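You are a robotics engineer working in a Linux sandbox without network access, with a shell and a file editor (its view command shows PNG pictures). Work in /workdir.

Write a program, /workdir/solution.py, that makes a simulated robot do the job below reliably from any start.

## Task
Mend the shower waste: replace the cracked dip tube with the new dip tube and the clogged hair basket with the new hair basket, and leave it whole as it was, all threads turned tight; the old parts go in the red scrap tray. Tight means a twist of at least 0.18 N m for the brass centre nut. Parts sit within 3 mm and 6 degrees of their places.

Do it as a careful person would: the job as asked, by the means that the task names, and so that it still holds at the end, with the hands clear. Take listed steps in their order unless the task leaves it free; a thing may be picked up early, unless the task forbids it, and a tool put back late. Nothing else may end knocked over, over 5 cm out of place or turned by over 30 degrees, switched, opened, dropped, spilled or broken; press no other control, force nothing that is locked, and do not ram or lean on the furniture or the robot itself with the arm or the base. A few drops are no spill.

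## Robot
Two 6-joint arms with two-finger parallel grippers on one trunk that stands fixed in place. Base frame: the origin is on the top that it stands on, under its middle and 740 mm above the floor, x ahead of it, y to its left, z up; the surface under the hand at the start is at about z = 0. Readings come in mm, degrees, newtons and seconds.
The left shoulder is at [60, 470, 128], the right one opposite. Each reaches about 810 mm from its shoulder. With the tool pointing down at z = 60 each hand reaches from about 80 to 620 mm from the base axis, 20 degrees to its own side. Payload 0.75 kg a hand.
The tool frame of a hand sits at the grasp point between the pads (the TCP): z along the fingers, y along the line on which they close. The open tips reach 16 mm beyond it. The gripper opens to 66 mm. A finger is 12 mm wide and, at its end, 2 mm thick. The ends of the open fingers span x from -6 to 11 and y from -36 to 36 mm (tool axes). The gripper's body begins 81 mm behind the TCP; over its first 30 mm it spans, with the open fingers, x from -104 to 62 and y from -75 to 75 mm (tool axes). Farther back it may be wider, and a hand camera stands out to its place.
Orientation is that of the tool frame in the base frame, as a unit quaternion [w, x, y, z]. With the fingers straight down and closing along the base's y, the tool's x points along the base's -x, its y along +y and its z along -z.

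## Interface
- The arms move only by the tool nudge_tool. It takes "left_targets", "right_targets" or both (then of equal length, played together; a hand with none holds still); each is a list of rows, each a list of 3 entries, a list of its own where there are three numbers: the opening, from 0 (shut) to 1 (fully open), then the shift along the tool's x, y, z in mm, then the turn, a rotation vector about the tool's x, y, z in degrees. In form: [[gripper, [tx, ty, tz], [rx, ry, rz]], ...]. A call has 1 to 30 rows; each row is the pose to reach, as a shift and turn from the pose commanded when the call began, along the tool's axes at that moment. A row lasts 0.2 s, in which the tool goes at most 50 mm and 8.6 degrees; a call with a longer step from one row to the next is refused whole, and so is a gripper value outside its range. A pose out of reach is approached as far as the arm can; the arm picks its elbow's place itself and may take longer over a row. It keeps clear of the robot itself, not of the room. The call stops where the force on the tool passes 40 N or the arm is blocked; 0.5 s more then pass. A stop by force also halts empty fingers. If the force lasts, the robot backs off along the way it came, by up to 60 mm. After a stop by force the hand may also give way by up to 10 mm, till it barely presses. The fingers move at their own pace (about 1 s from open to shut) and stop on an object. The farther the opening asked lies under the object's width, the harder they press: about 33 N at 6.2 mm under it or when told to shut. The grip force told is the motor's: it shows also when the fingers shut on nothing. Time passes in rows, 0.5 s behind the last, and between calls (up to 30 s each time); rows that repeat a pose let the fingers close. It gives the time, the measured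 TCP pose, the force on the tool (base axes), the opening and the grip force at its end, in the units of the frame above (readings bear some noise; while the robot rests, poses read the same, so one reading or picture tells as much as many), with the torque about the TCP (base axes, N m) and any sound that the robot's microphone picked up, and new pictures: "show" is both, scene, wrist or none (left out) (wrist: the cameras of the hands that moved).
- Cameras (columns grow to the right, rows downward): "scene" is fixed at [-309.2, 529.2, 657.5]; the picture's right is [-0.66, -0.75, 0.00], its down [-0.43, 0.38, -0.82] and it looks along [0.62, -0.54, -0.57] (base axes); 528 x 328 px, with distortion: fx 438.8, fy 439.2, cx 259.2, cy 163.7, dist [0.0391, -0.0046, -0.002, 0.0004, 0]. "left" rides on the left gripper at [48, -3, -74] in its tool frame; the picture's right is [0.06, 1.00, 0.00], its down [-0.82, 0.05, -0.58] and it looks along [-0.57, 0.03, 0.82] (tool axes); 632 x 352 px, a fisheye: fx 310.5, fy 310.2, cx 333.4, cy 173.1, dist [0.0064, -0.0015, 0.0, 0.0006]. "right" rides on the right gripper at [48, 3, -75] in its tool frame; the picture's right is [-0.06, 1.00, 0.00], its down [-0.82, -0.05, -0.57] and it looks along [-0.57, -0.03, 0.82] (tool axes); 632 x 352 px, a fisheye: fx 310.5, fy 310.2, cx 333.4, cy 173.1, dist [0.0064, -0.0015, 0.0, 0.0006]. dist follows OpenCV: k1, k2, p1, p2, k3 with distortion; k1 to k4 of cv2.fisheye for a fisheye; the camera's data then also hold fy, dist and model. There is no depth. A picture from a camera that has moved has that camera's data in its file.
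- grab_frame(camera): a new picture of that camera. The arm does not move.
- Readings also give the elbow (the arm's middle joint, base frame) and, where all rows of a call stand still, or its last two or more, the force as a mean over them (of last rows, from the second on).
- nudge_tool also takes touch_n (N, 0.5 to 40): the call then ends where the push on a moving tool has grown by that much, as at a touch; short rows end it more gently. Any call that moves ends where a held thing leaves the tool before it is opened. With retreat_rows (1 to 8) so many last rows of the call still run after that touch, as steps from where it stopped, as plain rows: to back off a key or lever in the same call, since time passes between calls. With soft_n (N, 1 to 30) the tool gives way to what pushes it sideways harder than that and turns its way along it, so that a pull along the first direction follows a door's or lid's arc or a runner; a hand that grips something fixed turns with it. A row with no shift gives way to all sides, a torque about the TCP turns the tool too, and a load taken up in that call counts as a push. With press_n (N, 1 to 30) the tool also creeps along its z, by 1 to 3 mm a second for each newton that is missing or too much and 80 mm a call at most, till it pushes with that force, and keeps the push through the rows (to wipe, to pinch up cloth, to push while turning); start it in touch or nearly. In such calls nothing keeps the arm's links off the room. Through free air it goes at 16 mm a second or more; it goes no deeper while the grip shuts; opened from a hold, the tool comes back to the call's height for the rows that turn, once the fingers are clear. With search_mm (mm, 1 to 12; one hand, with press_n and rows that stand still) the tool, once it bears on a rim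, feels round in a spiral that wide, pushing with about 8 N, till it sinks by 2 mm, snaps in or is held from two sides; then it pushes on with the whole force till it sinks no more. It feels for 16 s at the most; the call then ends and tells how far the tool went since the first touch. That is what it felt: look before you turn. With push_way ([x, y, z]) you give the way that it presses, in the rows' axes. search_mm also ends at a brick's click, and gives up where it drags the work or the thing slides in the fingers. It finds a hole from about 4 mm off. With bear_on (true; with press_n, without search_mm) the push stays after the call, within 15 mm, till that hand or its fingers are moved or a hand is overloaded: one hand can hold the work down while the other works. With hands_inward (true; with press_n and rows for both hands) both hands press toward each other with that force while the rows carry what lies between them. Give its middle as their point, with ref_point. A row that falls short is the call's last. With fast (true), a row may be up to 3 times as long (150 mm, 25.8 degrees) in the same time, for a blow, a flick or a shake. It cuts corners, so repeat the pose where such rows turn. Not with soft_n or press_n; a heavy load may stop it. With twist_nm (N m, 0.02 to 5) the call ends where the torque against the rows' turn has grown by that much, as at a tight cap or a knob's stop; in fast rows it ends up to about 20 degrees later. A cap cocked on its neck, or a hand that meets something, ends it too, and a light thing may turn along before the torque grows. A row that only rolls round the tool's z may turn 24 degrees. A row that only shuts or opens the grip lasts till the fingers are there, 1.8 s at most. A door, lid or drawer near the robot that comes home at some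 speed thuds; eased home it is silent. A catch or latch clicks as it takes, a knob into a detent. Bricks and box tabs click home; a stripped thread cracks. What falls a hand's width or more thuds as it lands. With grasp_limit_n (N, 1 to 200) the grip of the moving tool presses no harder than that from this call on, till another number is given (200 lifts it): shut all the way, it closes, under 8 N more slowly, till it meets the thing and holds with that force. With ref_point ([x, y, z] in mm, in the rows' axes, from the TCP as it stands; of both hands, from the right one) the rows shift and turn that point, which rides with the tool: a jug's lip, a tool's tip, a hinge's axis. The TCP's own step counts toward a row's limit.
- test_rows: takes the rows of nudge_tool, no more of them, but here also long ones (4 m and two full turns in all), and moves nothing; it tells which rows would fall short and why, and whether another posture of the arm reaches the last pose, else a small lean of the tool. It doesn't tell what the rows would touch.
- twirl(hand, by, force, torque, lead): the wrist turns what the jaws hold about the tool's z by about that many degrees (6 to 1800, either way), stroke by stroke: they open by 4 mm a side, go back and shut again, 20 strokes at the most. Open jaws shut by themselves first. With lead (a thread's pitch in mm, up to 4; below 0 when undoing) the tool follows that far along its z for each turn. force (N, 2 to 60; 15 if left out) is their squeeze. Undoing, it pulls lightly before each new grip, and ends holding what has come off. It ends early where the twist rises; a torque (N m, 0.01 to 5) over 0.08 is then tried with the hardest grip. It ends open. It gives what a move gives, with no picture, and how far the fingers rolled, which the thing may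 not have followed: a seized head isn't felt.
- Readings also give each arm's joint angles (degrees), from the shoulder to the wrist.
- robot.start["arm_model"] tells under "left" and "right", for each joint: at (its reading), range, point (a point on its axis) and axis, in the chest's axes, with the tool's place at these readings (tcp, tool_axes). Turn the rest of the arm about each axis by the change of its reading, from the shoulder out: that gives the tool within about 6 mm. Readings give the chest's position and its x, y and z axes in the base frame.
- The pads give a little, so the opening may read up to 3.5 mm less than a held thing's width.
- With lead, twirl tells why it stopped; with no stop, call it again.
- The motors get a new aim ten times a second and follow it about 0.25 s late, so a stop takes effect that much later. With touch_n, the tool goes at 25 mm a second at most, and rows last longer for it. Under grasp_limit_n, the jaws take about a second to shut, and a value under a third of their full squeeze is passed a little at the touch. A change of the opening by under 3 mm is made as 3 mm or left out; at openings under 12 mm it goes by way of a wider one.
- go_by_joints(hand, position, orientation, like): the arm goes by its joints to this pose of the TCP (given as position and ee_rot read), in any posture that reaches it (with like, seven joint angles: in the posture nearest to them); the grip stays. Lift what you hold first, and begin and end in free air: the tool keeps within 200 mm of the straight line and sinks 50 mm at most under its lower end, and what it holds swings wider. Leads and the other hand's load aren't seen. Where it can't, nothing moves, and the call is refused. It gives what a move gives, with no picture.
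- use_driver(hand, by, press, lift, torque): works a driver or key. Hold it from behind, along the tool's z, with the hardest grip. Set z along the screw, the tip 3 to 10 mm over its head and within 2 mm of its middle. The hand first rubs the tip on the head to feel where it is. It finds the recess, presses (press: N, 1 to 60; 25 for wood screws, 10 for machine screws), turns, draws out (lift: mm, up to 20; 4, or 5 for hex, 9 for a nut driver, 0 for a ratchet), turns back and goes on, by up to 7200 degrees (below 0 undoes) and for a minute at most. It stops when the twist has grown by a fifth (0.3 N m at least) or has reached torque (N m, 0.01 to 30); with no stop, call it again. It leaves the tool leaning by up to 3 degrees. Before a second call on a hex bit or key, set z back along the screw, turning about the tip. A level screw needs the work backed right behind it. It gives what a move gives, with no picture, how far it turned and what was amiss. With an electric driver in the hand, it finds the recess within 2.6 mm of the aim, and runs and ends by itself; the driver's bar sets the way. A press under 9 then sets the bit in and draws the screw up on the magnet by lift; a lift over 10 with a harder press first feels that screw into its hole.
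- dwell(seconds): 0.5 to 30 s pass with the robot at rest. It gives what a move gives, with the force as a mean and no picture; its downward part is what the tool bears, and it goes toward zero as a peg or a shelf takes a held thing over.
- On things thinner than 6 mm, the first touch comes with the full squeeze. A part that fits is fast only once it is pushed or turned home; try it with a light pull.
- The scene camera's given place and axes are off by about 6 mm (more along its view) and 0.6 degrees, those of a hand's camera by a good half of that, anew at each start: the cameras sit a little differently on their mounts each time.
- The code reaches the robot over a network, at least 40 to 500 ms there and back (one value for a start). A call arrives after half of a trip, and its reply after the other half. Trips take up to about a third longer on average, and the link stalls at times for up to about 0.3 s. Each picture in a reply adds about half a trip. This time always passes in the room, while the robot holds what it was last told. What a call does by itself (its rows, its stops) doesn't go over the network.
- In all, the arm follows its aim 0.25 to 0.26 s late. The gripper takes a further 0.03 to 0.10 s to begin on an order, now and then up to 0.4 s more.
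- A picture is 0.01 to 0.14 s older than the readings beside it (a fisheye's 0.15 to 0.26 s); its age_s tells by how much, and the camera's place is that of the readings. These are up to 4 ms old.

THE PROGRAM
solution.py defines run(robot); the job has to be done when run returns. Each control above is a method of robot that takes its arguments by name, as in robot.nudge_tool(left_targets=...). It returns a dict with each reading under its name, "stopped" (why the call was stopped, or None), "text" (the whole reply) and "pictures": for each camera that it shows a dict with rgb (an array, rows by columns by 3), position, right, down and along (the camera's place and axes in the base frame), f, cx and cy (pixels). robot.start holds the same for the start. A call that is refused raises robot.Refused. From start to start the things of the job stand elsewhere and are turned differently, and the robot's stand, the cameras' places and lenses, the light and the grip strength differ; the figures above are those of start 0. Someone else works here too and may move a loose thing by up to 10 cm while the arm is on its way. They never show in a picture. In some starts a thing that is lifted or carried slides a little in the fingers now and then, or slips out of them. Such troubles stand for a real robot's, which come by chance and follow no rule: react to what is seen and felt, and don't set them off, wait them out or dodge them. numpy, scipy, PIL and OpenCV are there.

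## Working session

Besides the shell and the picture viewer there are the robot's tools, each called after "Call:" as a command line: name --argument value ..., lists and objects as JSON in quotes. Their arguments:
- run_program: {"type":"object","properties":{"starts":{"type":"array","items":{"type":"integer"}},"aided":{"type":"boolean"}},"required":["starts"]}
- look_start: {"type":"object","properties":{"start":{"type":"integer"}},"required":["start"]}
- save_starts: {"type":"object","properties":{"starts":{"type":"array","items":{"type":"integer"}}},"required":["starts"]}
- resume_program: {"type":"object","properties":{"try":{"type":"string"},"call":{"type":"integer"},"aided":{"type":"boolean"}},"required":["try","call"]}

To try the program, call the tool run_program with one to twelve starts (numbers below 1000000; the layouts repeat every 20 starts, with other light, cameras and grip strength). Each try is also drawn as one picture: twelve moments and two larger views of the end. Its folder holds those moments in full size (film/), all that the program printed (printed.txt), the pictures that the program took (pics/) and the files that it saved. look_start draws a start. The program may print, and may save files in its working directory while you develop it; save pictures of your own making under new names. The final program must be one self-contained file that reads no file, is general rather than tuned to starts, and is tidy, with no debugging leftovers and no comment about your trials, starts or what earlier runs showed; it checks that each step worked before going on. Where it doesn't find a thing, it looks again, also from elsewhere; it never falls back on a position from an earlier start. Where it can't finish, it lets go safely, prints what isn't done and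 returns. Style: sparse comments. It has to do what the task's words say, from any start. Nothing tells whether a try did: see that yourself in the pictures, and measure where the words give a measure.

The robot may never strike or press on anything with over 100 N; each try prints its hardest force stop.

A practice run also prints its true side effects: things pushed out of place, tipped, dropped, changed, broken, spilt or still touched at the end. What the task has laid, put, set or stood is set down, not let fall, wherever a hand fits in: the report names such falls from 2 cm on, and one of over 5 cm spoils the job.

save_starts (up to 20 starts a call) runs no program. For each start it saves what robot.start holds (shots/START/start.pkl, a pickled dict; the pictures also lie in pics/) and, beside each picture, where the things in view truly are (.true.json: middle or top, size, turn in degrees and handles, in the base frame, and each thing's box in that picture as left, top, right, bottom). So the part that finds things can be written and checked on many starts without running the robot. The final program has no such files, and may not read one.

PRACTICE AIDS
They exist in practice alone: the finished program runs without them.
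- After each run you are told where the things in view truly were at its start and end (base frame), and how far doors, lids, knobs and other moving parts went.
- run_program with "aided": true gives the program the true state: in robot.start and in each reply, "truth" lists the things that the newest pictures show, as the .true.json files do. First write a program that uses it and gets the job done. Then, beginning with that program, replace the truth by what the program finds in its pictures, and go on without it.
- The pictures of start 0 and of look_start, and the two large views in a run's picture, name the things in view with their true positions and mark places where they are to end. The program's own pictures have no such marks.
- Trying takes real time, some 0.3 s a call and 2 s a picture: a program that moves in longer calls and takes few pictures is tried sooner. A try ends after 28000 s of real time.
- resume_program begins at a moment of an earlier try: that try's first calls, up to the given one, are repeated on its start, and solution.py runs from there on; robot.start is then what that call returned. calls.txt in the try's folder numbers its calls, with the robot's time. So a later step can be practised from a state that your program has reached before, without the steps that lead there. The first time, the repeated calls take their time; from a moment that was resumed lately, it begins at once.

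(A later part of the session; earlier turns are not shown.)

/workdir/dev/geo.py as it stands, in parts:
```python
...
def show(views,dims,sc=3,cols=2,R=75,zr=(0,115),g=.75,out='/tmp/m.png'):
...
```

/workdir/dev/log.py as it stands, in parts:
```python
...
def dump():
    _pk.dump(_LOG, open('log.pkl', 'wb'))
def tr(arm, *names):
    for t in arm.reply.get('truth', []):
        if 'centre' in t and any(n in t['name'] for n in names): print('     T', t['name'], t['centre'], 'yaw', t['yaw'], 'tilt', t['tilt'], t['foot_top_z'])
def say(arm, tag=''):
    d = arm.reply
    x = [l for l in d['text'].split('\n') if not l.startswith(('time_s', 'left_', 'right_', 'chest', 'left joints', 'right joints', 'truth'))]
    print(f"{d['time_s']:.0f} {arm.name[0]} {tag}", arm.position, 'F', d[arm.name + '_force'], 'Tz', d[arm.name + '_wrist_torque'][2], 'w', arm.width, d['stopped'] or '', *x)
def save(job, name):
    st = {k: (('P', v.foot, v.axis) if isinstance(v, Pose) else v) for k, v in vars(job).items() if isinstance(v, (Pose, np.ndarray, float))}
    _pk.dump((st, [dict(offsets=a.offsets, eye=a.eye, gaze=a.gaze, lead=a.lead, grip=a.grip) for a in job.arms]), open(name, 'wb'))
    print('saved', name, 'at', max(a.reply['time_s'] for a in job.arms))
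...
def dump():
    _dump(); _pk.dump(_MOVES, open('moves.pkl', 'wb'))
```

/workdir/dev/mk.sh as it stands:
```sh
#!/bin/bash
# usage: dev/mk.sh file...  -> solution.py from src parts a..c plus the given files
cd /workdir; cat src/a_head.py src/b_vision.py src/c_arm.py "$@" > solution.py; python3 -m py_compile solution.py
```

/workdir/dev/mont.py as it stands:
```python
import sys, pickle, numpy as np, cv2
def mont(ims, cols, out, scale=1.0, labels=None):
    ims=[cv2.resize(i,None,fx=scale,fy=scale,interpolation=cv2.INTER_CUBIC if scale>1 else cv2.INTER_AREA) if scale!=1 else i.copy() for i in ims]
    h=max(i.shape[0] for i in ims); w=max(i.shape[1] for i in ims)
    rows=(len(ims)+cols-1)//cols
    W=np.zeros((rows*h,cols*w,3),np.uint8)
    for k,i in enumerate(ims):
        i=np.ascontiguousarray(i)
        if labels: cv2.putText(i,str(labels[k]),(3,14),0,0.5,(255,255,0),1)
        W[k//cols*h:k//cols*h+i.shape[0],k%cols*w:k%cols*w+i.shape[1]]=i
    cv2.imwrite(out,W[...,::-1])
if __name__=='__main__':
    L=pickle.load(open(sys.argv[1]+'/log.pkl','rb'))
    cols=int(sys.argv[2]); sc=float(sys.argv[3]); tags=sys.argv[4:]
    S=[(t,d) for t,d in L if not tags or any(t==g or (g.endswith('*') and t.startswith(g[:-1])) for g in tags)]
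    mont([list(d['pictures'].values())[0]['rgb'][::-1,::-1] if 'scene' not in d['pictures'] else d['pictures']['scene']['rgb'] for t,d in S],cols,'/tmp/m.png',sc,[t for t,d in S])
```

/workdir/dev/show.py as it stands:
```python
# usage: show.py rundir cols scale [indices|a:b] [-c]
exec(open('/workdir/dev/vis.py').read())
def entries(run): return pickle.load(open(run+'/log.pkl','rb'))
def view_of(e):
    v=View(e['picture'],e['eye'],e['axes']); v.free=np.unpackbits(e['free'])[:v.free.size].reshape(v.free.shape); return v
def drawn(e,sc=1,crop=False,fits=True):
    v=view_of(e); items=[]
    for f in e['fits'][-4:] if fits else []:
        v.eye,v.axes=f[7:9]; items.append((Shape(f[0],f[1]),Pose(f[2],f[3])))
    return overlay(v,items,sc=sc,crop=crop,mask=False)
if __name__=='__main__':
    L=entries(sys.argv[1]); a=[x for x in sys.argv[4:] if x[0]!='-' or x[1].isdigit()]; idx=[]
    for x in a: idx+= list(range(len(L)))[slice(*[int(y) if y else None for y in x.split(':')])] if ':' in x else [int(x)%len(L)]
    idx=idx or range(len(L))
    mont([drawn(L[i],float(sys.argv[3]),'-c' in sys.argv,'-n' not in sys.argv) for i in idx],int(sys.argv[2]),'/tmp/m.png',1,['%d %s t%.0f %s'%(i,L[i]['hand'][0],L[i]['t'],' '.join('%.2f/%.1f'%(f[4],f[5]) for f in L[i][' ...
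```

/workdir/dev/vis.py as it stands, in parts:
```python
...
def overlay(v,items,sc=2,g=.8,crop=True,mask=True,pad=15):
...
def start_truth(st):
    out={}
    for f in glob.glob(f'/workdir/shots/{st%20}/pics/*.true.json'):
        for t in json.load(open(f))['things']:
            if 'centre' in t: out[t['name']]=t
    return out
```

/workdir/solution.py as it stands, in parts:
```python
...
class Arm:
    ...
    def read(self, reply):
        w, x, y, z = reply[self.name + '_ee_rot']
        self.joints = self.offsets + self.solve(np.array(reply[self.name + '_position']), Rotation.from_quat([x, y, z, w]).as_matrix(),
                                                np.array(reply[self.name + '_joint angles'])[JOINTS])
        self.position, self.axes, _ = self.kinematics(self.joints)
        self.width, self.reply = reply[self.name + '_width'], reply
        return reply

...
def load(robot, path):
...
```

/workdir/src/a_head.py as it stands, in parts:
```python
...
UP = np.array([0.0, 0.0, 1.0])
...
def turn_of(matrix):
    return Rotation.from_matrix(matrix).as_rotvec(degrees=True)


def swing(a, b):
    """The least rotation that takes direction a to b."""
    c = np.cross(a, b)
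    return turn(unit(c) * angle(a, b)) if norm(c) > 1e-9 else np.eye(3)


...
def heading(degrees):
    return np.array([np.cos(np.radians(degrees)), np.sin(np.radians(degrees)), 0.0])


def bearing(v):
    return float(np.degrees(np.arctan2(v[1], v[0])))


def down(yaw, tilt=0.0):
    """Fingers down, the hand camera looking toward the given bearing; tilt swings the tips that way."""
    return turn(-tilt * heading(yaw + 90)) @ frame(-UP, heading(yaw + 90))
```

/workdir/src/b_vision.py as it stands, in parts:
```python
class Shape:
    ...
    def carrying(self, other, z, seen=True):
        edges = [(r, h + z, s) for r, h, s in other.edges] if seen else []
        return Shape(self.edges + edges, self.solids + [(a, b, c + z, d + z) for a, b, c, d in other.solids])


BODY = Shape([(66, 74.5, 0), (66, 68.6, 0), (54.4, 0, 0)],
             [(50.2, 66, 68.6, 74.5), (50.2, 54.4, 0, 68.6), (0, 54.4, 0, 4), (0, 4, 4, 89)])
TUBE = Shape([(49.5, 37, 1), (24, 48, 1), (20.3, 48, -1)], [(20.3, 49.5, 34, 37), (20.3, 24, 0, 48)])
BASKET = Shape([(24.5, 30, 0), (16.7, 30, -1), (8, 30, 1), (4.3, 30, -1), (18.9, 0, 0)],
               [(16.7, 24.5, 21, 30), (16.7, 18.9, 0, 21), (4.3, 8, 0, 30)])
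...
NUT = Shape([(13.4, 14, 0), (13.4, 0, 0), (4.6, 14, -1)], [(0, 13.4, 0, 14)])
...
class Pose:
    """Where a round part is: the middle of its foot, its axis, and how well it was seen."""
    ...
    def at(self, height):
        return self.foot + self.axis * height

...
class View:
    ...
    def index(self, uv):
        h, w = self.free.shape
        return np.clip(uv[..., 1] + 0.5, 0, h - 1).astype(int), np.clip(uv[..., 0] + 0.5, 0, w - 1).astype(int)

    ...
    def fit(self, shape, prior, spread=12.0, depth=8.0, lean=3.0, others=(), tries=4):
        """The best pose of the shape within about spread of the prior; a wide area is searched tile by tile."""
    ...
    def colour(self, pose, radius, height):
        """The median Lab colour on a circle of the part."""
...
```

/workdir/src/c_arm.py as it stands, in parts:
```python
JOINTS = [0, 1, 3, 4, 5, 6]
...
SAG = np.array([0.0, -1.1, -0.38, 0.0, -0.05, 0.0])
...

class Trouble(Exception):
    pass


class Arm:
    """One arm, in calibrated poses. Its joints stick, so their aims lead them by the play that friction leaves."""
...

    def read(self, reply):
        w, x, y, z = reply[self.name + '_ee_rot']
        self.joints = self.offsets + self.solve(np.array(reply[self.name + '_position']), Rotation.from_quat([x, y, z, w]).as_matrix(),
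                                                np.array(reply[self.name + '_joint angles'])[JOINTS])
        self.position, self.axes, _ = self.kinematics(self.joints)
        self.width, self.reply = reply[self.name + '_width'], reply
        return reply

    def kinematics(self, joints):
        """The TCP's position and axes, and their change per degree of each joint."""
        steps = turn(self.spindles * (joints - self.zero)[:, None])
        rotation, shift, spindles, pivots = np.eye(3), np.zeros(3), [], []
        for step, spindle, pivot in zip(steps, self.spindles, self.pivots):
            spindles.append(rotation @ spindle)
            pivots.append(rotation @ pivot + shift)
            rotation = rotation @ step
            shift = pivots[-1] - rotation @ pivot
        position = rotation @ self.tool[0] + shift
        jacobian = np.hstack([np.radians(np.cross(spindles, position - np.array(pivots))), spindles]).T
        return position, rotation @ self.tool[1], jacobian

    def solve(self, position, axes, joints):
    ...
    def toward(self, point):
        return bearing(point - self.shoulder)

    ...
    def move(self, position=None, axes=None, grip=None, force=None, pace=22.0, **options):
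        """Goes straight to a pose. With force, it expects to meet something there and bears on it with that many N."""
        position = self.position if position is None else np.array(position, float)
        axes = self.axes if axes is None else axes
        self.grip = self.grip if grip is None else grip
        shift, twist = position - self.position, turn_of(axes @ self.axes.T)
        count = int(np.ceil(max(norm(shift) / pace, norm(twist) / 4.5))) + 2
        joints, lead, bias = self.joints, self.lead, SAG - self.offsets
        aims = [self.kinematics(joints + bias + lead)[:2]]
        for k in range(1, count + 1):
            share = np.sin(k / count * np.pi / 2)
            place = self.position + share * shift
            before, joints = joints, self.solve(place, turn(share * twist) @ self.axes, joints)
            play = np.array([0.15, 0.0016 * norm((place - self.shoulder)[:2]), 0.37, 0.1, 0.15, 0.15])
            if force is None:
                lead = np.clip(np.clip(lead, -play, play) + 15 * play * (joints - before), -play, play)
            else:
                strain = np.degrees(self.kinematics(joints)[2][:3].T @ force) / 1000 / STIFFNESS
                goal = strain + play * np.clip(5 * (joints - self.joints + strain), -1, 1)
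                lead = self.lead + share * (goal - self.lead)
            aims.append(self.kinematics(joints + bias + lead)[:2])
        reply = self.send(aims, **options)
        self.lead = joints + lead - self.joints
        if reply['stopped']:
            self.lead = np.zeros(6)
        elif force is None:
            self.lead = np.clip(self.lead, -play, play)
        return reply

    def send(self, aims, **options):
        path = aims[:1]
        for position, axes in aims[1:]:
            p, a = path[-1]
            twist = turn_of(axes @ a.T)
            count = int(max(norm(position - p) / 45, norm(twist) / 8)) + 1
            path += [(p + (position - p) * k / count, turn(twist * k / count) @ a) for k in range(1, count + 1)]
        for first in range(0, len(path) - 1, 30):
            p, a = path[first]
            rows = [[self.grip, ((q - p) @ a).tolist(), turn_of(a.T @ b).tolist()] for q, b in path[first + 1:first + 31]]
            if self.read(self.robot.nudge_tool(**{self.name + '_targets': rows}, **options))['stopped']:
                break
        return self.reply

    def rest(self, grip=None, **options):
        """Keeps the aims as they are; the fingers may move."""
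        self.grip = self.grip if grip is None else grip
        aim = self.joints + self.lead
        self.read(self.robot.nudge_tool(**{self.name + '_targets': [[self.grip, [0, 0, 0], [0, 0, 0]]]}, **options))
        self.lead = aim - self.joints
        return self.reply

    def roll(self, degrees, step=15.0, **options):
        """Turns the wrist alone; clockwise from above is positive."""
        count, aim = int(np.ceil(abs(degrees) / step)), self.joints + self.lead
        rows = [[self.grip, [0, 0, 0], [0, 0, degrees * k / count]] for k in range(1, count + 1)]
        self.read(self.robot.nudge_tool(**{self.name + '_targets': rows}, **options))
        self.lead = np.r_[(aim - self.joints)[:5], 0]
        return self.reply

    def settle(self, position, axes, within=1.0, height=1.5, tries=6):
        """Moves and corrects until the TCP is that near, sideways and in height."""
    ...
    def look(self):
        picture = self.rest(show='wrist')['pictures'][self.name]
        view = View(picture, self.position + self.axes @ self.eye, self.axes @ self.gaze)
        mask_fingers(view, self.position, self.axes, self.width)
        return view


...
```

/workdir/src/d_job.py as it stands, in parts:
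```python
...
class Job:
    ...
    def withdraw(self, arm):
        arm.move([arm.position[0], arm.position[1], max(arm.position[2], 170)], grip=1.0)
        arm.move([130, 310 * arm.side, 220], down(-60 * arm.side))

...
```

```bash
cd /workdir && sed -n 1,200p runs/009_start0/solution.py | grep -n "rec\|REC" | head; python3 - <<'EOF'
exec(open('dev/vis.py').read())
R=pickle.load(open('runs/009_start0/rec.pkl','rb')); print(type(R),len(R)); 
x=R[1]; print(type(x), [ (type(y), (list(y.keys()) if isinstance(y,dict) else np.shape(y) if not isinstance(y,(list,str)) else str(y)[:80])) for y in (x if not isinstance(x,dict) else x.values())])
EOF
tail -50 runs/009_start0/solution.py
```

```text
3:np.set_printoptions(precision=2, suppress=True, linewidth=160)
60:    rec = []
69:        rec.append((cp.copy(), cR.copy(), keep(d), None))
78:                pic = robot.grab_frame(camera='right')['pictures']['right'] if p0[0] == 250 and len(rec) % 4 == 0 else None
79:                rec.append((cp.copy(), cR.copy(), keep(d), pic))
80:    pickle.dump((robot.start, rec), open('rec.pkl', 'wb'))
<class 'tuple'> 2
        return d
    def say(s, tag, p=None):
        print(f"{s.d['time_s']:6.1f} {s.n} {tag} want", None if p is None else np.array(p, float), 'at', s.p, 'rv', Rot.from_matrix(s.R @ DOWN.T).as_rotvec(degrees=True), 'F', s.F, 'T', s.d[s.n + '_wrist_torque'], 'w', s.w, s.d[s.n + '_gripper_force'], s.d['stopped'])
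    def snap(s, tag, cam=None):
        d = s.r.grab_frame(camera=cam or s.n)
        LOG.append((tag, d))
        pickle.dump(LOG, open('log.pkl', 'wb'))
        return d
def truth(d, name):
    for t in d['truth']:
        if t['name'] == name and 'centre' in t: return t
def tr(d, *names):
    for t in d.get('truth', []):
        if 'centre' in t and any(n in t['name'] for n in names): print('     T', t['name'], t['centre'], 'yaw', t['yaw'], 'tilt', t['tilt'], t['foot_top_z'])
def settle(A, p, R, n=3, tol=0.7):
    for _ in range(n):
        A.move(p, R)
        if np.linalg.norm(A.p - p) < tol: break
def frame(z, y):
    z = np.array(z, float); z /= np.linalg.norm(z); y = np.array(y, float); y -= z * (y @ z); y /= np.linalg.norm(y)
    return np.c_[np.cross(y, z), y, z]
def rel(A, dp, n=1, hold=1, **kw):
    v = A.R.T @ np.array(dp, float)
    rows = [[A.grip, (v * k / n).tolist(), [0, 0, 0]] for k in range(1, n + 1)]
    d = A.rows(rows + rows[-1:] * hold, **kw); A.say('rel', dp)
    x = [l for l in d['text'].split('\n') if not l.startswith(('time_s', 'left_', 'right_', 'chest', 'left joints', 'right joints'))]
    if x: print('     X', x)
    return d
def run(robot):
    rec = []
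    L, R = Arm(robot, 'left'), Arm(robot, 'right')
    L.move([250, 300, 250])
    def keep(d): return {k: v for k, v in d.items() if k not in ('pictures', 'truth')}
    for p0 in ([250, -45, 165], [290, 10, 130], [200, -150, 100]):
        if p0[2] < 150: R.move(R.p * [1, 1, 0] + [0, 0, 170]); R.move([p0[0], p0[1], 170])
        if p0[2] == 130: p0 = [220, 50, 140]
        d = R.take(robot.go_by_joints(hand='right', position=p0, orientation=[0, 0, 1, 0])); print(d['text'])
        cp, cR = np.array(p0, float), DOWN.copy()
        rec.append((cp.copy(), cR.copy(), keep(d), None))
        rad = np.array([p0[0] - 60, p0[1] + 470, 0.]); rad /= np.linalg.norm(rad); tan = np.cross([0, 0, 1], rad); up = np.array([0, 0, 1.])
        for v, rot in ((up * 2, 0), (rad * 1.5, 0), (tan * 1.5, 0), (tan * .4, 1), (rad * .4, 1), (up * .4, 1)):
            for sg in [1] * 6 + [-1] * 10 + [1] * 4:
                t = cR.T @ v * sg
                row = [1, [0, 0, 0], t.tolist()] if rot else [1, t.tolist(), [0, 0, 0]]
                d = R.rows([row] * 3)
                if rot: cR = cR @ Rot.from_rotvec(t, degrees=True).as_matrix()
                else: cp = cp + v * sg
                pic = robot.grab_frame(camera='right')['pictures']['right'] if p0[0] == 250 and len(rec) % 4 == 0 else None
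                rec.append((cp.copy(), cR.copy(), keep(d), pic))
    pickle.dump((robot.start, rec), open('rec.pkl', 'wb'))Traceback (most recent call last):
    result = a.shape
             ^^^^^^^
AttributeError: 'tuple' object has no attribute 'shape'

During handling of the above exception, another exception occurred:

Traceback (most recent call last):
  File "<stdin>", line 3, in <module>
ValueError: setting an array element with a sequence. The requested array has an inhomogeneous shape after 1 dimensions. The detected shape was (4,) + inhomogeneous part.
```

```bash
cd /workdir && python3 - <<'EOF'
exec(open('dev/vis.py').read())
class Rb: pass
for run in ('009_start0','009_start7'):
  st,rec=pickle.load(open('runs/%s/rec.pkl'%run,'rb'))
  r=Rb(); r.start=st; a=Arm(r,'right')
  D=[];Q=[];A=[]
  for cp,cR,d,_ in rec:
    a.read(d); q=np.array(d['right_joint angles'])[JOINTS]; D.append(a.joints-q); Q.append(a.joints); A.append(a.solve(cp,cR,a.joints))
  D=np.array(D);Q=np.array(Q);A=np.array(A)
  for k in range(3): print(run,D[121*k:121*k+121].mean(0),D[121*k:121*k+121].std(0),Q[121*k])
  if run.endswith('0'):
    im=np.full((3*300,6*250,3),255,np.uint8)
    for k in range(3):
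      for j in range(6):
        s=slice(121*k,121*k+121); x=A[s,j]-A[s,j].mean(); y=A[s,j]-Q[s,j]-SAG[j]
        sx=110/max(abs(x).max(),.5); P=np.c_[250*j+125+x*sx,300*k+150-y*(100 if j==1 else 200)].astype(np.int32)
        cv2.line(im,(250*j,300*k+150),(250*j+240,300*k+150),(200,200,200)); cv2.polylines(im,[P],False,(255,0,0),1,cv2.LINE_AA); cv2.putText(im,'j%d range %.1f'%(j,abs(x).max()),(250*j+5,300*k+15),0,.45,(0,0,0))
    cv2.imwrite('/tmp/m.png',im)
EOF
```

```text
009_start0 [-0.02  0.03 -0.03 -0.04  0.01 -0.03] [0.04 0.05 0.07 0.05 0.06 0.06] [66.06 21.91 73.18  0.11 86.47 65.43]
009_start0 [-0.03  0.04 -0.06  0.    0.03 -0.04] [0.03 0.07 0.13 0.05 0.11 0.05] [73.42 42.89 41.53  0.03 96.42 72.69]
009_start0 [-0.04  0.03 -0.   -0.   -0.03 -0.03] [0.04 0.04 0.05 0.06 0.06 0.08] [ 66.23   3.46 111.     0.13  65.97  66.01]
009_start7 [ 0.01  0.02 -0.01 -0.   -0.    0.03] [0.04 0.04 0.07 0.05 0.06 0.05] [66.23 21.83 72.34 -0.1  86.17 65.5 ]
009_start7 [ 0.    0.    0.02  0.01 -0.03  0.01] [0.04 0.07 0.12 0.05 0.09 0.05] [73.28 42.54 42.2   0.2  95.92 72.67]
009_start7 [ 0.01  0.02  0.01  0.02 -0.02  0.01] [0.04 0.04 0.05 0.06 0.07 0.07] [ 66.35   3.37 111.28  -0.16  65.79  66.37]
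```

View /tmp/m.png

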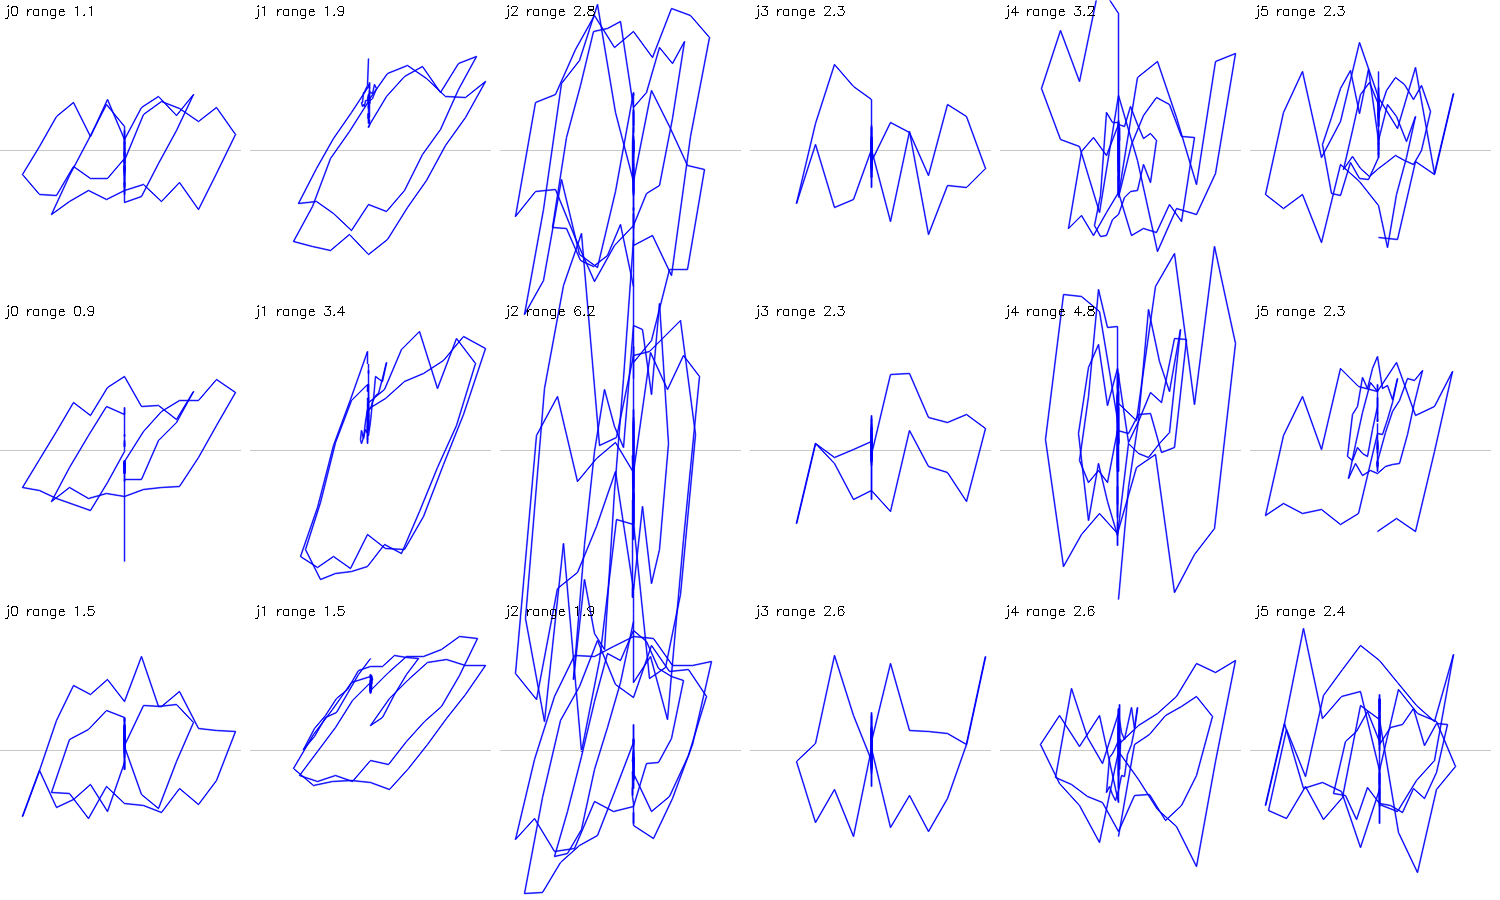

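```bash
cd /workdir && python3 - <<'EOF'
s=open('src/c_arm.py').read()
old=s[s.index("    def read(self, reply):"):s.index("    def kinematics")]
new='''    def read(self, reply):
        """Joint angles and pose are both rounded, so the two readings are merged."""
        w, x, y, z = reply[self.name + '_ee_rot']
        joints = np.array(reply[self.name + '_joint angles'])[JOINTS]
        position, axes, jacobian = self.kinematics(joints)
        error = np.r_[reply[self.name + '_position'] - position, turn_of(Rotation.from_quat([x, y, z, w]).as_matrix() @ axes.T)]
        weighted = jacobian.T * [0.2, 0.2, 0.2, 1, 1, 1]
        self.joints = joints + self.offsets + np.linalg.solve(weighted @ jacobian + np.eye(6), weighted @ error)
        self.position, self.axes, _ = self.kinematics(self.joints)
        self.width, self.reply = reply[self.name + '_width'], reply
        return reply

'''
s=s.replace(old,new)
old=s[s.index("        reply = self.send(aims, **options)\n        self.lead = joints"):s.index("    def send(")]
new='''        start = self.joints
        reply = self.send(aims, **options)
        self.lead = joints + lead - self.joints
        if reply['stopped']:
            self.lead = np.zeros(6)
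        elif force is None:
            slid = (abs(self.joints - start) > 0.2) & (lead * (self.joints - start) > 0.9 * play * abs(self.joints - start))
            self.lead = np.clip(self.lead + GAIN[0] * slid * (lead - self.lead), -play - GAIN[1], play + GAIN[1])
        return reply

'''
s=s.replace(old,new).replace("class Trouble","GAIN = [0.5, 0.2]\n\n\nclass Trouble")
open('src/c_arm.py','w').write(s)
EOF
cat > dev/e20.py <<'EOF'


def run(robot):
    job = load(robot, '/workdir/runs/020_start0/s6.pkl')
    try:
        L, R = job.arms
        np.set_printoptions(precision=2, suppress=True, linewidth=200)
        L.move(L.position + 50 * UP)
        for GAIN[:] in ([0, 0], [0.5, 0.2], [0.8, 0.1], [0.3, 0.3]):
          E = {}
          for xy in ([283, -34], [200, 100], [250, 0], [300, 60]):
            p = np.r_[xy, 0.]; axes = down(L.toward(p))
            for rep in range(2):
                for z in (185, 170, 158, 154, 150, 150.1, 150.2, 140, 150.3, 140.1):
                    L.move(p + z * UP, axes)
                    E.setdefault(z, []).append((L.position - p - z * UP) @ axes)
          print(GAIN)
          for zs in ((170, 158), (154, 150), (150.1, 150.2), (140, 140.1), (150.3,)):
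              e = np.vstack([E[z] for z in zs]); print('  ', zs, 'mean', e.mean(0), 'rms', np.sqrt((e ** 2).mean(0)))
    finally:
        dump()
EOF
dev/mk.sh src/d_job.py dev/log.py dev/e20.py
```

```text
(no output)
```

Call:
resume_program --try "020_start0" --call 420

```text
start 0: the program ran to its end; ended at 1192 s after 321 calls; force stops 0; side effects: sw basket is still touched; picture: runs/024_start0/film.png
truly, at the start (base frame, mm): shower waste body middle [285.0, -32.0, 45.0], turned -95.0 degrees; new dip tube middle [269.0, 302.0, 28.0], turned -171.0 degrees; new hair basket middle [263.0, 166.0, 19.0], turned -88.0 degrees; chrome waste cover middle [275.0, -31.0, 90.0], turned -95.0 degrees; cracked dip tube middle [275.0, -31.0, 42.0], turned -95.0 degrees; red scrap tray top [252.0, -283.0, 4.0], turned -108.0 degrees; waste spares tray middle [275.0, 235.0, 19.0], turned -90.0 degrees; red scrap tray middle [252.0, -283.0, 14.0], turned -108.0 degrees; shower waste leaflet middle [533.0, -51.0, 133.0], turned -90.0 degrees
truly, at the end (base frame, mm): shower waste body middle [283.0, -32.0, 45.0], turned -92.0 degrees; new dip tube middle [274.0, -30.0, 42.0], turned 154.0 degrees; new hair basket middle [292.0, 62.0, 112.0], turned -105.0 degrees; brass centre nut middle [114.0, -120.0, 7.0], turned 140.0 degrees; chrome waste cover middle [30.0, -188.0, 23.0], turned -96.0 degrees; cracked dip tube middle [264.0, -242.0, 28.0], turned -96.0 degrees; clogged hair basket middle [234.0, -336.0, 19.0], turned -92.0 degrees; red scrap tray top [252.0, -283.0, 4.0], turned -108.0 degrees; waste spares tray middle [275.0, 235.0, 19.0], turned -90.0 degrees; red scrap tray middle [252.0, -283.0, 14.0], turned -108.0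 degrees; shower waste leaflet middle [533.0, -51.0, 133.0], turned -90.0 degrees; tap grease tub middle [430.0, -560.0, 20.0], turned -110.0 degrees
[0, 0]
   (170, 158) mean [ 0.16  0.21 -1.09] rms [0.97 0.53 3.21]
   (154, 150) mean [ 0.24 -0.22  1.22] rms [0.59 0.54 2.26]
   (150.1, 150.2) mean [ 0.38 -0.11  1.65] rms [0.78 0.35 2.  ]
   (140, 140.1) mean [-0.3   0.1  -1.49] rms [0.56 0.64 2.11]
   (150.3,) mean [0.3  0.04 0.83] rms [0.46 0.43 1.62]
[0.5, 0.2]
   (170, 158) mean [ 0.03  0.06 -0.51] rms [0.68 0.45 1.34]
   (154, 150) mean [ 0.11 -0.22  0.02] rms [0.32 0.46 0.96]
   (150.1, 150.2) mean [ 0.2  -0.01  0.19] rms [0.52 0.36 1.15]
   (140, 140.1) mean [-0.39  0.07 -0.55] rms [0.79 0.42 1.56]
   (150.3,) mean [0.8  0.01 1.62] rms [0.99 0.24 1.87]
[0.8, 0.1]
   (170, 158) mean [-0.22 -0.13 -0.03] rms [0.59 0.67 2.1 ]
   (154, 150) mean [-0.06  0.01 -0.17] rms [0.36 0.47 0.99]
   (150.1, 150.2) mean [0.19 0.11 0.15] rms [0.41 0.53 1.75]
   (140, 140.1) mean [-0.17 -0.13 -0.24] rms [0.47 0.55 1.45]
   (150.3,) mean [ 0.35 -0.13  0.76] rms [0.61 0.58 1.32]
[0.3, 0.3]
   (170, 158) mean [-0.18 -0.12 -1.04] rms [0.51 0.38 2.18]
   (154, 150) mean [0.01 0.04 0.03] rms [0.48 0.34 1.32]
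   (150.1, 150.2) mean [0.14 0.02 0.3 ] rms [0.54 0.4  0.93]
   (140, 140.1) mean [-0.31  0.18 -0.56] rms [0.94 0.34 1.44]
   (150.3,) mean [0.76 0.08 1.91] rms [1.13 0.46 2.54]
```

```bash
cd /workdir && python3 - <<'EOF'
s=open('src/c_arm.py').read()
s=s.replace("GAIN = [0.5, 0.2]\n\n\n","").replace("GAIN[0]","0.6").replace("GAIN[1]","0.2")
open('src/c_arm.py','w').write(s)
EOF
cat > dev/ins.py <<'EOF'


def see(A, shape, h, T, w):
    v = A.look(); p = v.fit(shape, Pose(A.position + A.axes @ h[0], A.axes @ h[1]), 4, 3, 4)
    b = v.fit(T, w, 6, 2, .5, [(shape, p)])
    h[:] = (p.foot - A.position) @ A.axes, p.axis @ A.axes
    print('   rel', p.foot - b.foot, 'lean', p.axis[:2] * 57, 'w', b.foot, 'hf', h[0], '%.2f %.2f/%.1f' % (p.score, b.score, b.seen))
    return Pose(b.foot)
def insert(A, shape, h, T, w, entry):
    for k in range(8):
        w = see(A, shape, h, T, w); axes = swing(A.axes @ h[1], UP) @ A.axes
        A.settle(w.at(entry + 4) - axes @ h[0], axes, .6)
        if k == 0: continue
        A.move(w.at(entry - 6) - axes @ h[0], axes); z = (A.position + A.axes @ h[0] - w.foot); say(A, z)
        if z[2] < entry - 2.8: return w, axes
        A.move(w.at(entry + 6) - axes @ h[0], axes)
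EOF
cat > dev/e21.py <<'EOF'


def run(robot):
    job = load(robot, '/workdir/runs/020_start0/s6.pkl')
    try:
        L, R = job.arms; R.lead = np.zeros(6)
        T = BODY.carrying(TUBE, 18, False); h = [np.array([1.6, .2, 37.9]), -UP]
        w, axes = insert(L, BASKET, h, T, job.waste, 89)
        for z in (65, 50, 46):
            L.move(w.at(z) - axes @ h[0], axes); say(L, L.position + L.axes @ h[0] - w.foot)
        L.move(w.at(45) - axes @ h[0], axes, force=-3 * UP); say(L, L.position + L.axes @ h[0] - w.foot); see(L, BASKET, h, T, w)
        L.rest(.9); L.move(L.position + 60 * UP); L.look(); tr(L, 'new', 'body'); job.withdraw(L); R.read(L.reply)
        axes = down(20); n = Pose([123, -120.7, 0])
        R.move(n.at(160), axes); R.move(n.at(55) + 12 * axes[:, 0], axes)
        n = R.look().fit(NUT, n, 12, 3, 1); print(n.foot, n.score)
        R.settle(n.at(30), axes); R.settle(n.at(18.5), axes, .6, 1); R.rest(0); say(R)
        R.move(n.at(140), axes); R.move(w.at(125), axes)
        T = T.carrying(BASKET, 45); h = [np.array([0, 0, 18.5]), -UP]
        w, axes = insert(R, NUT, h, T, w, 89)
        R.move(w.at(84) - axes @ h[0], axes, force=-3 * UP); say(R); see(R, NUT, h, T, w); tr(R, 'nut', 'body')
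        job.waste = w
        save(job, 's8.pkl')
    finally:
        dump()
EOF
dev/mk.sh src/d_job.py dev/log.py dev/ins.py dev/e21.py
python3 - <<'EOF'
exec(open('dev/vis.py').read())
for e in pickle.load(open('runs/015_start0/log.pkl','rb'))[:7]: print(round(e['t']), round(bearing(-e['tool'][:,0])), e['position'])
for s in range(20):
    T=start_truth(s); b=T['cracked dip tube']['centre'] if 'cracked dip tube' in T else T['chrome waste cover']['centre']; l=T['shower waste leaflet']
    n=heading(l['yaw']+90); print(s, b[:2], round((np.array(l['centre'])-b)@n - l['size'][1]/2), end=' | ')
EOF
```

```text
152 0 [266.57 -34.73 132.66]
172 -114 [291.7  -39.22 105.8 ]
183 -91 [293.72 -39.63 106.43]
190 -114 [286.95 -37.12 101.55]
199 -114 [287.15 -37.62 100.63]
207 -114 [288.15 -37.42 100.14]
223 -113 [281.64 -33.38  95.45]
0 [275.0, -31.0] 162 | 1 [194.0, -29.0] 237 | 2 [344.0, -120.0] 130 | 3 [327.0, 59.0] 151 | 4 [339.0, -62.0] 144 | 5 [148.0, -13.0] 238 | 6 [319.0, 35.0] 172 | 7 [268.0, -20.0] 157 | 8 [286.0, -57.0] 190 | 9 [294.0, -12.0] 184 | 10 [213.0, -64.0] 269 | 11 [242.0, -59.0] 227 | 12 [191.0, 6.0] 192 | 13 [338.0, 15.0] 136 | 14 [354.0, 12.0] 127 | 15 [284.0, 7.0] 140 | 16 [344.0, 13.0] 129 | 17 [254.0, 3.0] 172 | 18 [240.0, 46.0] 233 | 19 [257.0, 23.0] 220 | 
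```

Call:
resume_program --try "020_start0" --call 420 --aided true

```text
start 0: the program ran to its end; ended at 782 s after 39 calls; force stops 0; side effects: sw nut is still touched; picture: runs/025_start0/film.png
truly, at the start (base frame, mm): shower waste body middle [285.0, -32.0, 45.0], turned -95.0 degrees; new dip tube middle [269.0, 302.0, 28.0], turned -171.0 degrees; new hair basket middle [263.0, 166.0, 19.0], turned -88.0 degrees; chrome waste cover middle [275.0, -31.0, 90.0], turned -95.0 degrees; cracked dip tube middle [275.0, -31.0, 42.0], turned -95.0 degrees; red scrap tray top [252.0, -283.0, 4.0], turned -108.0 degrees; waste spares tray middle [275.0, 235.0, 19.0], turned -90.0 degrees; red scrap tray middle [252.0, -283.0, 14.0], turned -108.0 degrees; shower waste leaflet middle [533.0, -51.0, 133.0], turned -90.0 degrees
truly, at the end (base frame, mm): shower waste body middle [283.0, -32.0, 45.0], turned -92.0 degrees; new dip tube middle [274.0, -32.0, 42.0], turned 154.0 degrees; new hair basket middle [274.0, -32.0, 60.0], turned -113.0 degrees; brass centre nut middle [273.0, -32.0, 91.0], turned 146.0 degrees; chrome waste cover middle [30.0, -188.0, 23.0], turned -96.0 degrees; cracked dip tube middle [264.0, -242.0, 28.0], turned -96.0 degrees; clogged hair basket middle [234.0, -336.0, 19.0], turned -92.0 degrees; red scrap tray top [252.0, -283.0, 4.0], turned -108.0 degrees; shower waste leaflet middle [533.0, -51.0, 133.0], turned -90.0 degrees; red scrap tray middle [252.0, -283.0, 14.0], turned -108.0 degrees; waste spares tray middle [275.0, 235.0, 19.0], turned -90.0 degrees; thread tape reel middle [412.0, 557.0, 23.0], turned -90.0 degrees; thread tape reel middle [410.0, 560.0, 8.0], turned -90.0 degrees
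   rel [ 1.7 -0.8 92.4] lean [-0.3 -0. ] w [281.1 -32.3  -0.5] hf [ 1.8  0.3 37.8] 0.72 0.83/0.4
   rel [ 0.5 -0.9 93.2] lean [-0.2  0.3] w [281.3 -32.5  -0.2] hf [ 1.8  0.3 37.8] 0.72 0.82/0.4
733 l [-0.3  0.4 84.7] [281.5 -33.3 122.3] F [4.9, -10.9, 2.0] Tz 0.0 w 46.5 
735 l [-0.2  0.7 62.7] [281.6 -32.9 100.3] F [2.1, -3.5, 2.2] Tz -0.01 w 46.5 
736 l [-0.1  0.2 53.2] [281.6 -33.6  90.8] F [1.2, -1.4, 1.6] Tz 0.02 w 46.5 
738 l [ 0.4 -0.2 46. ] [282.1 -33.9  83.6] F [1.5, -6.3, 9.2] Tz -0.05 w 46.5 
739 l [ 0.4 -0.2 46. ] [282.1 -33.8  83.6] F [2.7, -6.1, 10.5] Tz -0.02 w 46.5 
   rel [ 0.5 -0.4 46. ] lean [-0.1  0.2] w [281.2 -32.6  -0.6] hf [ 1.5  0.2 38.2] 0.78 0.83/0.4
     T shower waste body [283.0, -32.0, 45.0] yaw -92.0 tilt 0 [0.0, 89.0]
     T new dip tube [274.0, -32.0, 42.0] yaw 154.0 tilt 0 [18.0, 66.0]
     T new hair basket [274.0, -32.0, 60.0] yaw -114.0 tilt 0 [45.0, 75.0]
[ 121.8 -120.6    0.4] 0.5698304333530421
764 r  [ 121.8 -121.7   17.4] F [0.4, -0.9, 6.4] Tz 0.01 w 26.0 
   rel [  0.6  -0.6 103.6] lean [-2.2 -0.2] w [281.8 -32.6  -0.9] hf [-1.6 -0.2 18.9] 0.54 0.71/0.6
   rel [ 0.6  0.7 92.7] lean [-0.6 -0.5] w [281.9 -33.   -0.9] hf [-1.8 -0.2 18.9] 0.57 0.73/0.6
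779 r [ 0.  -0.  84.1] [281.  -33.  102.2] F [1.1, 2.4, 2.2] Tz 0.05 w 25.7 
780 r  [280.9 -32.8 100.9] F [-1.5, -2.7, 1.7] Tz 0.01 w 25.7 
   rel [ 0.5  0.5 83.1] lean [-1.9 -0.7] w [281.5 -33.2  -0.9] hf [-2.  -0.2 18.7] 0.53 0.73/0.5
     T shower waste body [283.0, -32.0, 45.0] yaw -92.0 tilt 0 [0.0, 89.0]
     T brass centre nut [273.0, -32.0, 91.0] yaw 146.0 tilt 0 [84.0, 98.0]
saved s8.pkl at 781.5
```

```bash
cd /workdir && cat > dev/e22.py <<'EOF'


def run(robot):
    job = load(robot, '/workdir/runs/025_start0/s8.pkl')
    try:
        L, R = job.arms; w = job.waste; z = R.position[2]
        R.rest(.55); R.roll(-100, 22)
        for k in range(14):
            spot = w.at(0) * [1, 1, 0] + z * UP; axes = down(120)
            R.settle(spot, axes, .8, 1.2, 3); R.rest(0)
            R.move(spot, axes, force=-10 * UP); say(R, 'press')
            t = R.reply['time_s']; q = R.joints[5]
            R.roll(200, 20, twist_nm=0.15); say(R, 'rolled %.0f in %.1f' % (q - R.joints[5], R.reply['time_s'] - t))
            R.look(); tr(R, 'body', 'nut')
            if R.reply['stopped'] or q - R.joints[5] < 190: break
            z -= 0.7
            R.move(R.position, R.axes, force=0 * UP); R.rest(.55); R.roll(-200, 22)
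        save(job, 's9.pkl')
    finally:
        dump()
EOF
dev/mk.sh src/d_job.py dev/log.py dev/ins.py dev/e22.py
```

```text
(no output)
```

Call:
resume_program --try "025_start0" --call 459 --aided true

```text
start 0: the program ran to its end; ended at 797 s after 9 calls; force stops 0; side effects: none; picture: runs/026_start0/film.png
truly, at the start (base frame, mm): shower waste body middle [285.0, -32.0, 45.0], turned -95.0 degrees; new dip tube middle [269.0, 302.0, 28.0], turned -171.0 degrees; new hair basket middle [263.0, 166.0, 19.0], turned -88.0 degrees; chrome waste cover middle [275.0, -31.0, 90.0], turned -95.0 degrees; cracked dip tube middle [275.0, -31.0, 42.0], turned -95.0 degrees; red scrap tray top [252.0, -283.0, 4.0], turned -108.0 degrees; waste spares tray middle [275.0, 235.0, 19.0], turned -90.0 degrees; red scrap tray middle [252.0, -283.0, 14.0], turned -108.0 degrees; shower waste leaflet middle [533.0, -51.0, 133.0], turned -90.0 degrees
truly, at the end (base frame, mm): 
792 r press [283.8 -34.5  91.7] F [3.7, 3.5, 24.9] Tz 0.04 w 0.0 
796 r rolled -134 in 3.6 [282.8 -37.1  91.8] F [-1.4, -2.0, -1.8] Tz 0.0 w 0.0 stopped in row 8 (right hand): the torque grew by the amount asked; the commanded pose is now the measured one stopped in row 8 (right hand): the torque grew by the amount asked; the commanded pose is now the measured one
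saved s9.pkl at 796.5
```

```bash
cd /workdir && cat $(ls -d runs/* | tail -1)/printed.txt | cut -c1-200 | head -24
```

```text
792 r press [283.8 -34.5  91.7] F [3.7, 3.5, 24.9] Tz 0.04 w 0.0 
796 r rolled -134 in 3.6 [282.8 -37.1  91.8] F [-1.4, -2.0, -1.8] Tz 0.0 w 0.0 stopped in row 8 (right hand): the torque grew by the amount asked; the commanded pose is now the measured one stopped in
saved s9.pkl at 796.5
```

```bash
cd /workdir; tail -12 runs/026_start0/calls.txt; ls runs/026_start0/film runs/026_start0/pics | tail -20; python3 - <<'EOF'
exec(open('dev/vis.py').read())
for m in pickle.load(open('runs/026_start0/moves.pkl','rb')): print(m[1], m[2], m[4], m[5])
EOF
```

```text
457 779.0 s nudge_tool
458 780.4 s nudge_tool
459 781.4 s nudge_tool
460 783.0 s nudge_tool
461 784.8 s nudge_tool
462 786.2 s nudge_tool
463 787.6 s nudge_tool
464 789.1 s nudge_tool
465 790.5 s nudge_tool
466 791.9 s nudge_tool
467 795.5 s nudge_tool
468 796.5 s nudge_tool
runs/026_start0/film:
00_716s.png
01_716s.png
02_754s.png
03_754s.png
04_754s.png
05_754s.png
06_796s.png
07_796s.png
08_796s.png
09_796s.png
10_797s.png
11_797s.png

runs/026_start0/pics:
523_right.json
523_right.png
533_right.json
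533_right.png
786.2 [ 62.06  30.79  71.74   1.44  78.34 -55.72] [ 62.63  29.48  73.79   0.1   75.72 -58.42] [287.01 -30.21  91.5 ]
787.6 [ 62.63  29.48  73.79   0.1   75.72 -58.42] [ 62.78  29.41  73.88  -0.24  76.71 -57.57] [285.09 -33.54  91.59]
789.1 [ 62.78  29.41  73.88  -0.24  76.71 -57.57] [ 62.82  29.4   73.87  -0.29  76.93 -57.5 ] [284.69 -34.15  91.65]
791.9 [ 62.8   29.4   73.88  -0.08  77.03 -57.4 ] [ 62.85  29.35  73.97  -0.19  77.   -57.19] [283.84 -34.47  91.66]
```

View /workdir/runs/026_start0/film.png

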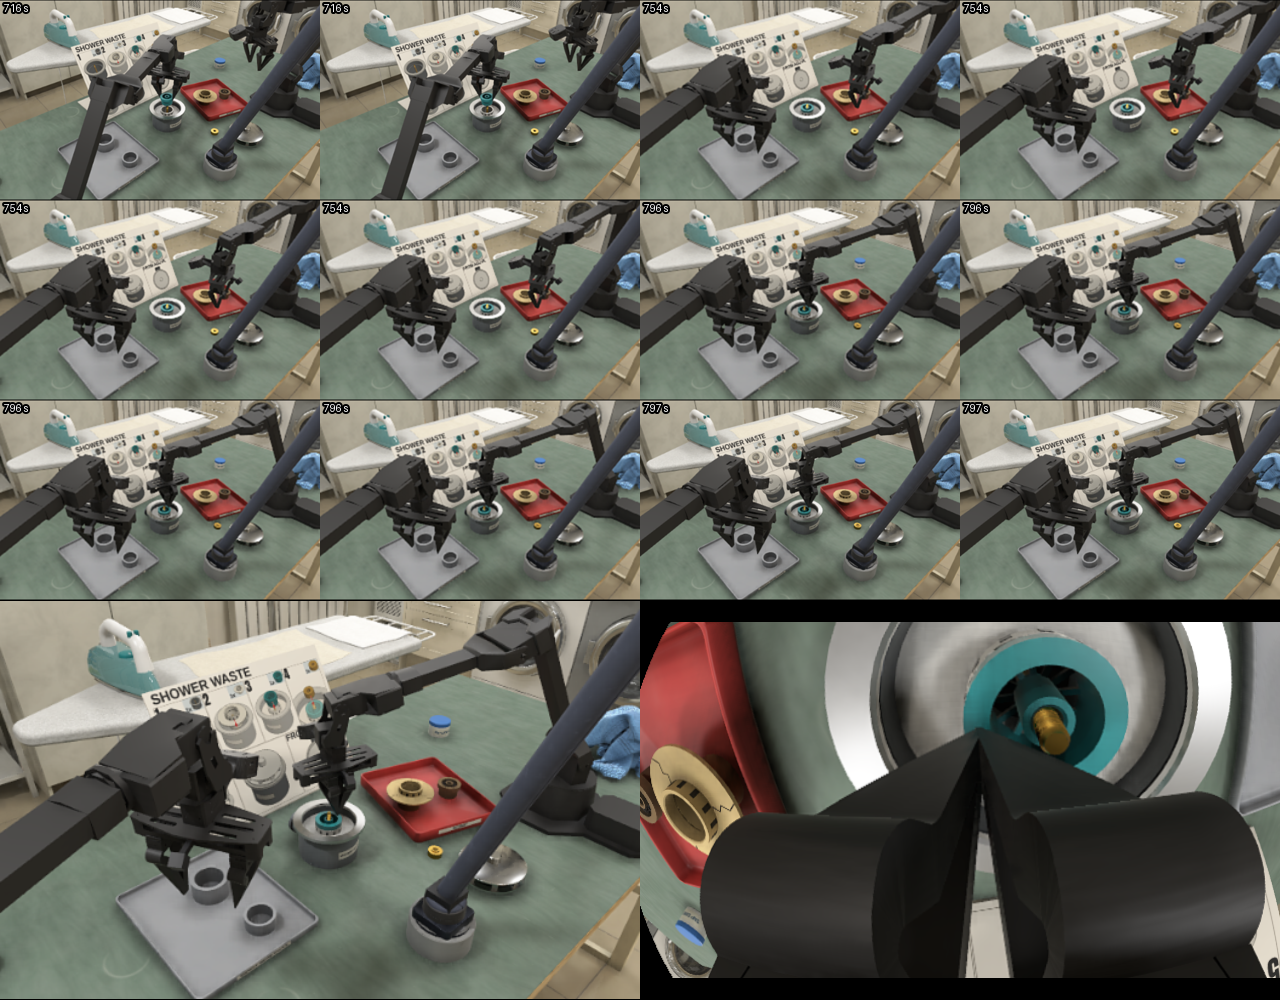

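```bash
cd /workdir && python3 - <<'EOF'
exec(open('dev/show.py').read().split("if __name__")[0])
A=entries('runs/025_start0'); B=entries('runs/017_start0')
ims=[]
for e in (A[4],A[6],A[7],B[0],B[4]):
    v=view_of(e); f=[f for f in e['fits'] if f[0][0][0]==13.4][0]; p=Pose(f[2],f[3])
    ims.append(overlay(v,[(NUT,p)],sc=4,pad=8,mask=False,g=.6)); print(v.colour(p,9,14))
mont(ims,5,'/tmp/m.png',.75)
for r in ('017','018','019','020'):
  for e in entries('runs/%s_start0'%r):
    v=view_of(e)
    for f in e['fits'][:1]:
        p=Pose(f[2],f[3]); r0=f[0][0][0]
        if r0==49.5: print('tube',e['hand'],v.colour(p,37,37))
        if r0==24.5: print('basket',e['hand'],v.colour(p,20.5,30))
EOF
```

```text
[47.35  7.57 39.12]
[18.14  4.25 21.3 ]
[17.46  3.99 20.58]
[38.58  6.51 34.02]
[24.33  4.66 24.65]
basket right [25.04  4.14 13.1 ]
basket right [25.46  4.31 13.52]
tube right [51.83  3.21 22.77]
tube right [63.02  3.23 28.34]
tube left [98.32 -0.18  3.13]
tube left [84.26 -0.11  3.78]
tube left [87.17 -0.18  3.94]
tube left [84.01 -0.05  4.08]
tube left [80.48 -0.08  3.97]
tube left [86.57 -0.12  4.3 ]
basket left [ 58.69 -25.01  -8.42]
basket left [ 47.69 -18.74  -5.26]
basket left [ 43.22 -17.68  -5.06]
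basket left [ 46.12 -18.84  -7.08]
basket left [ 54.69 -21.79  -8.01]
```

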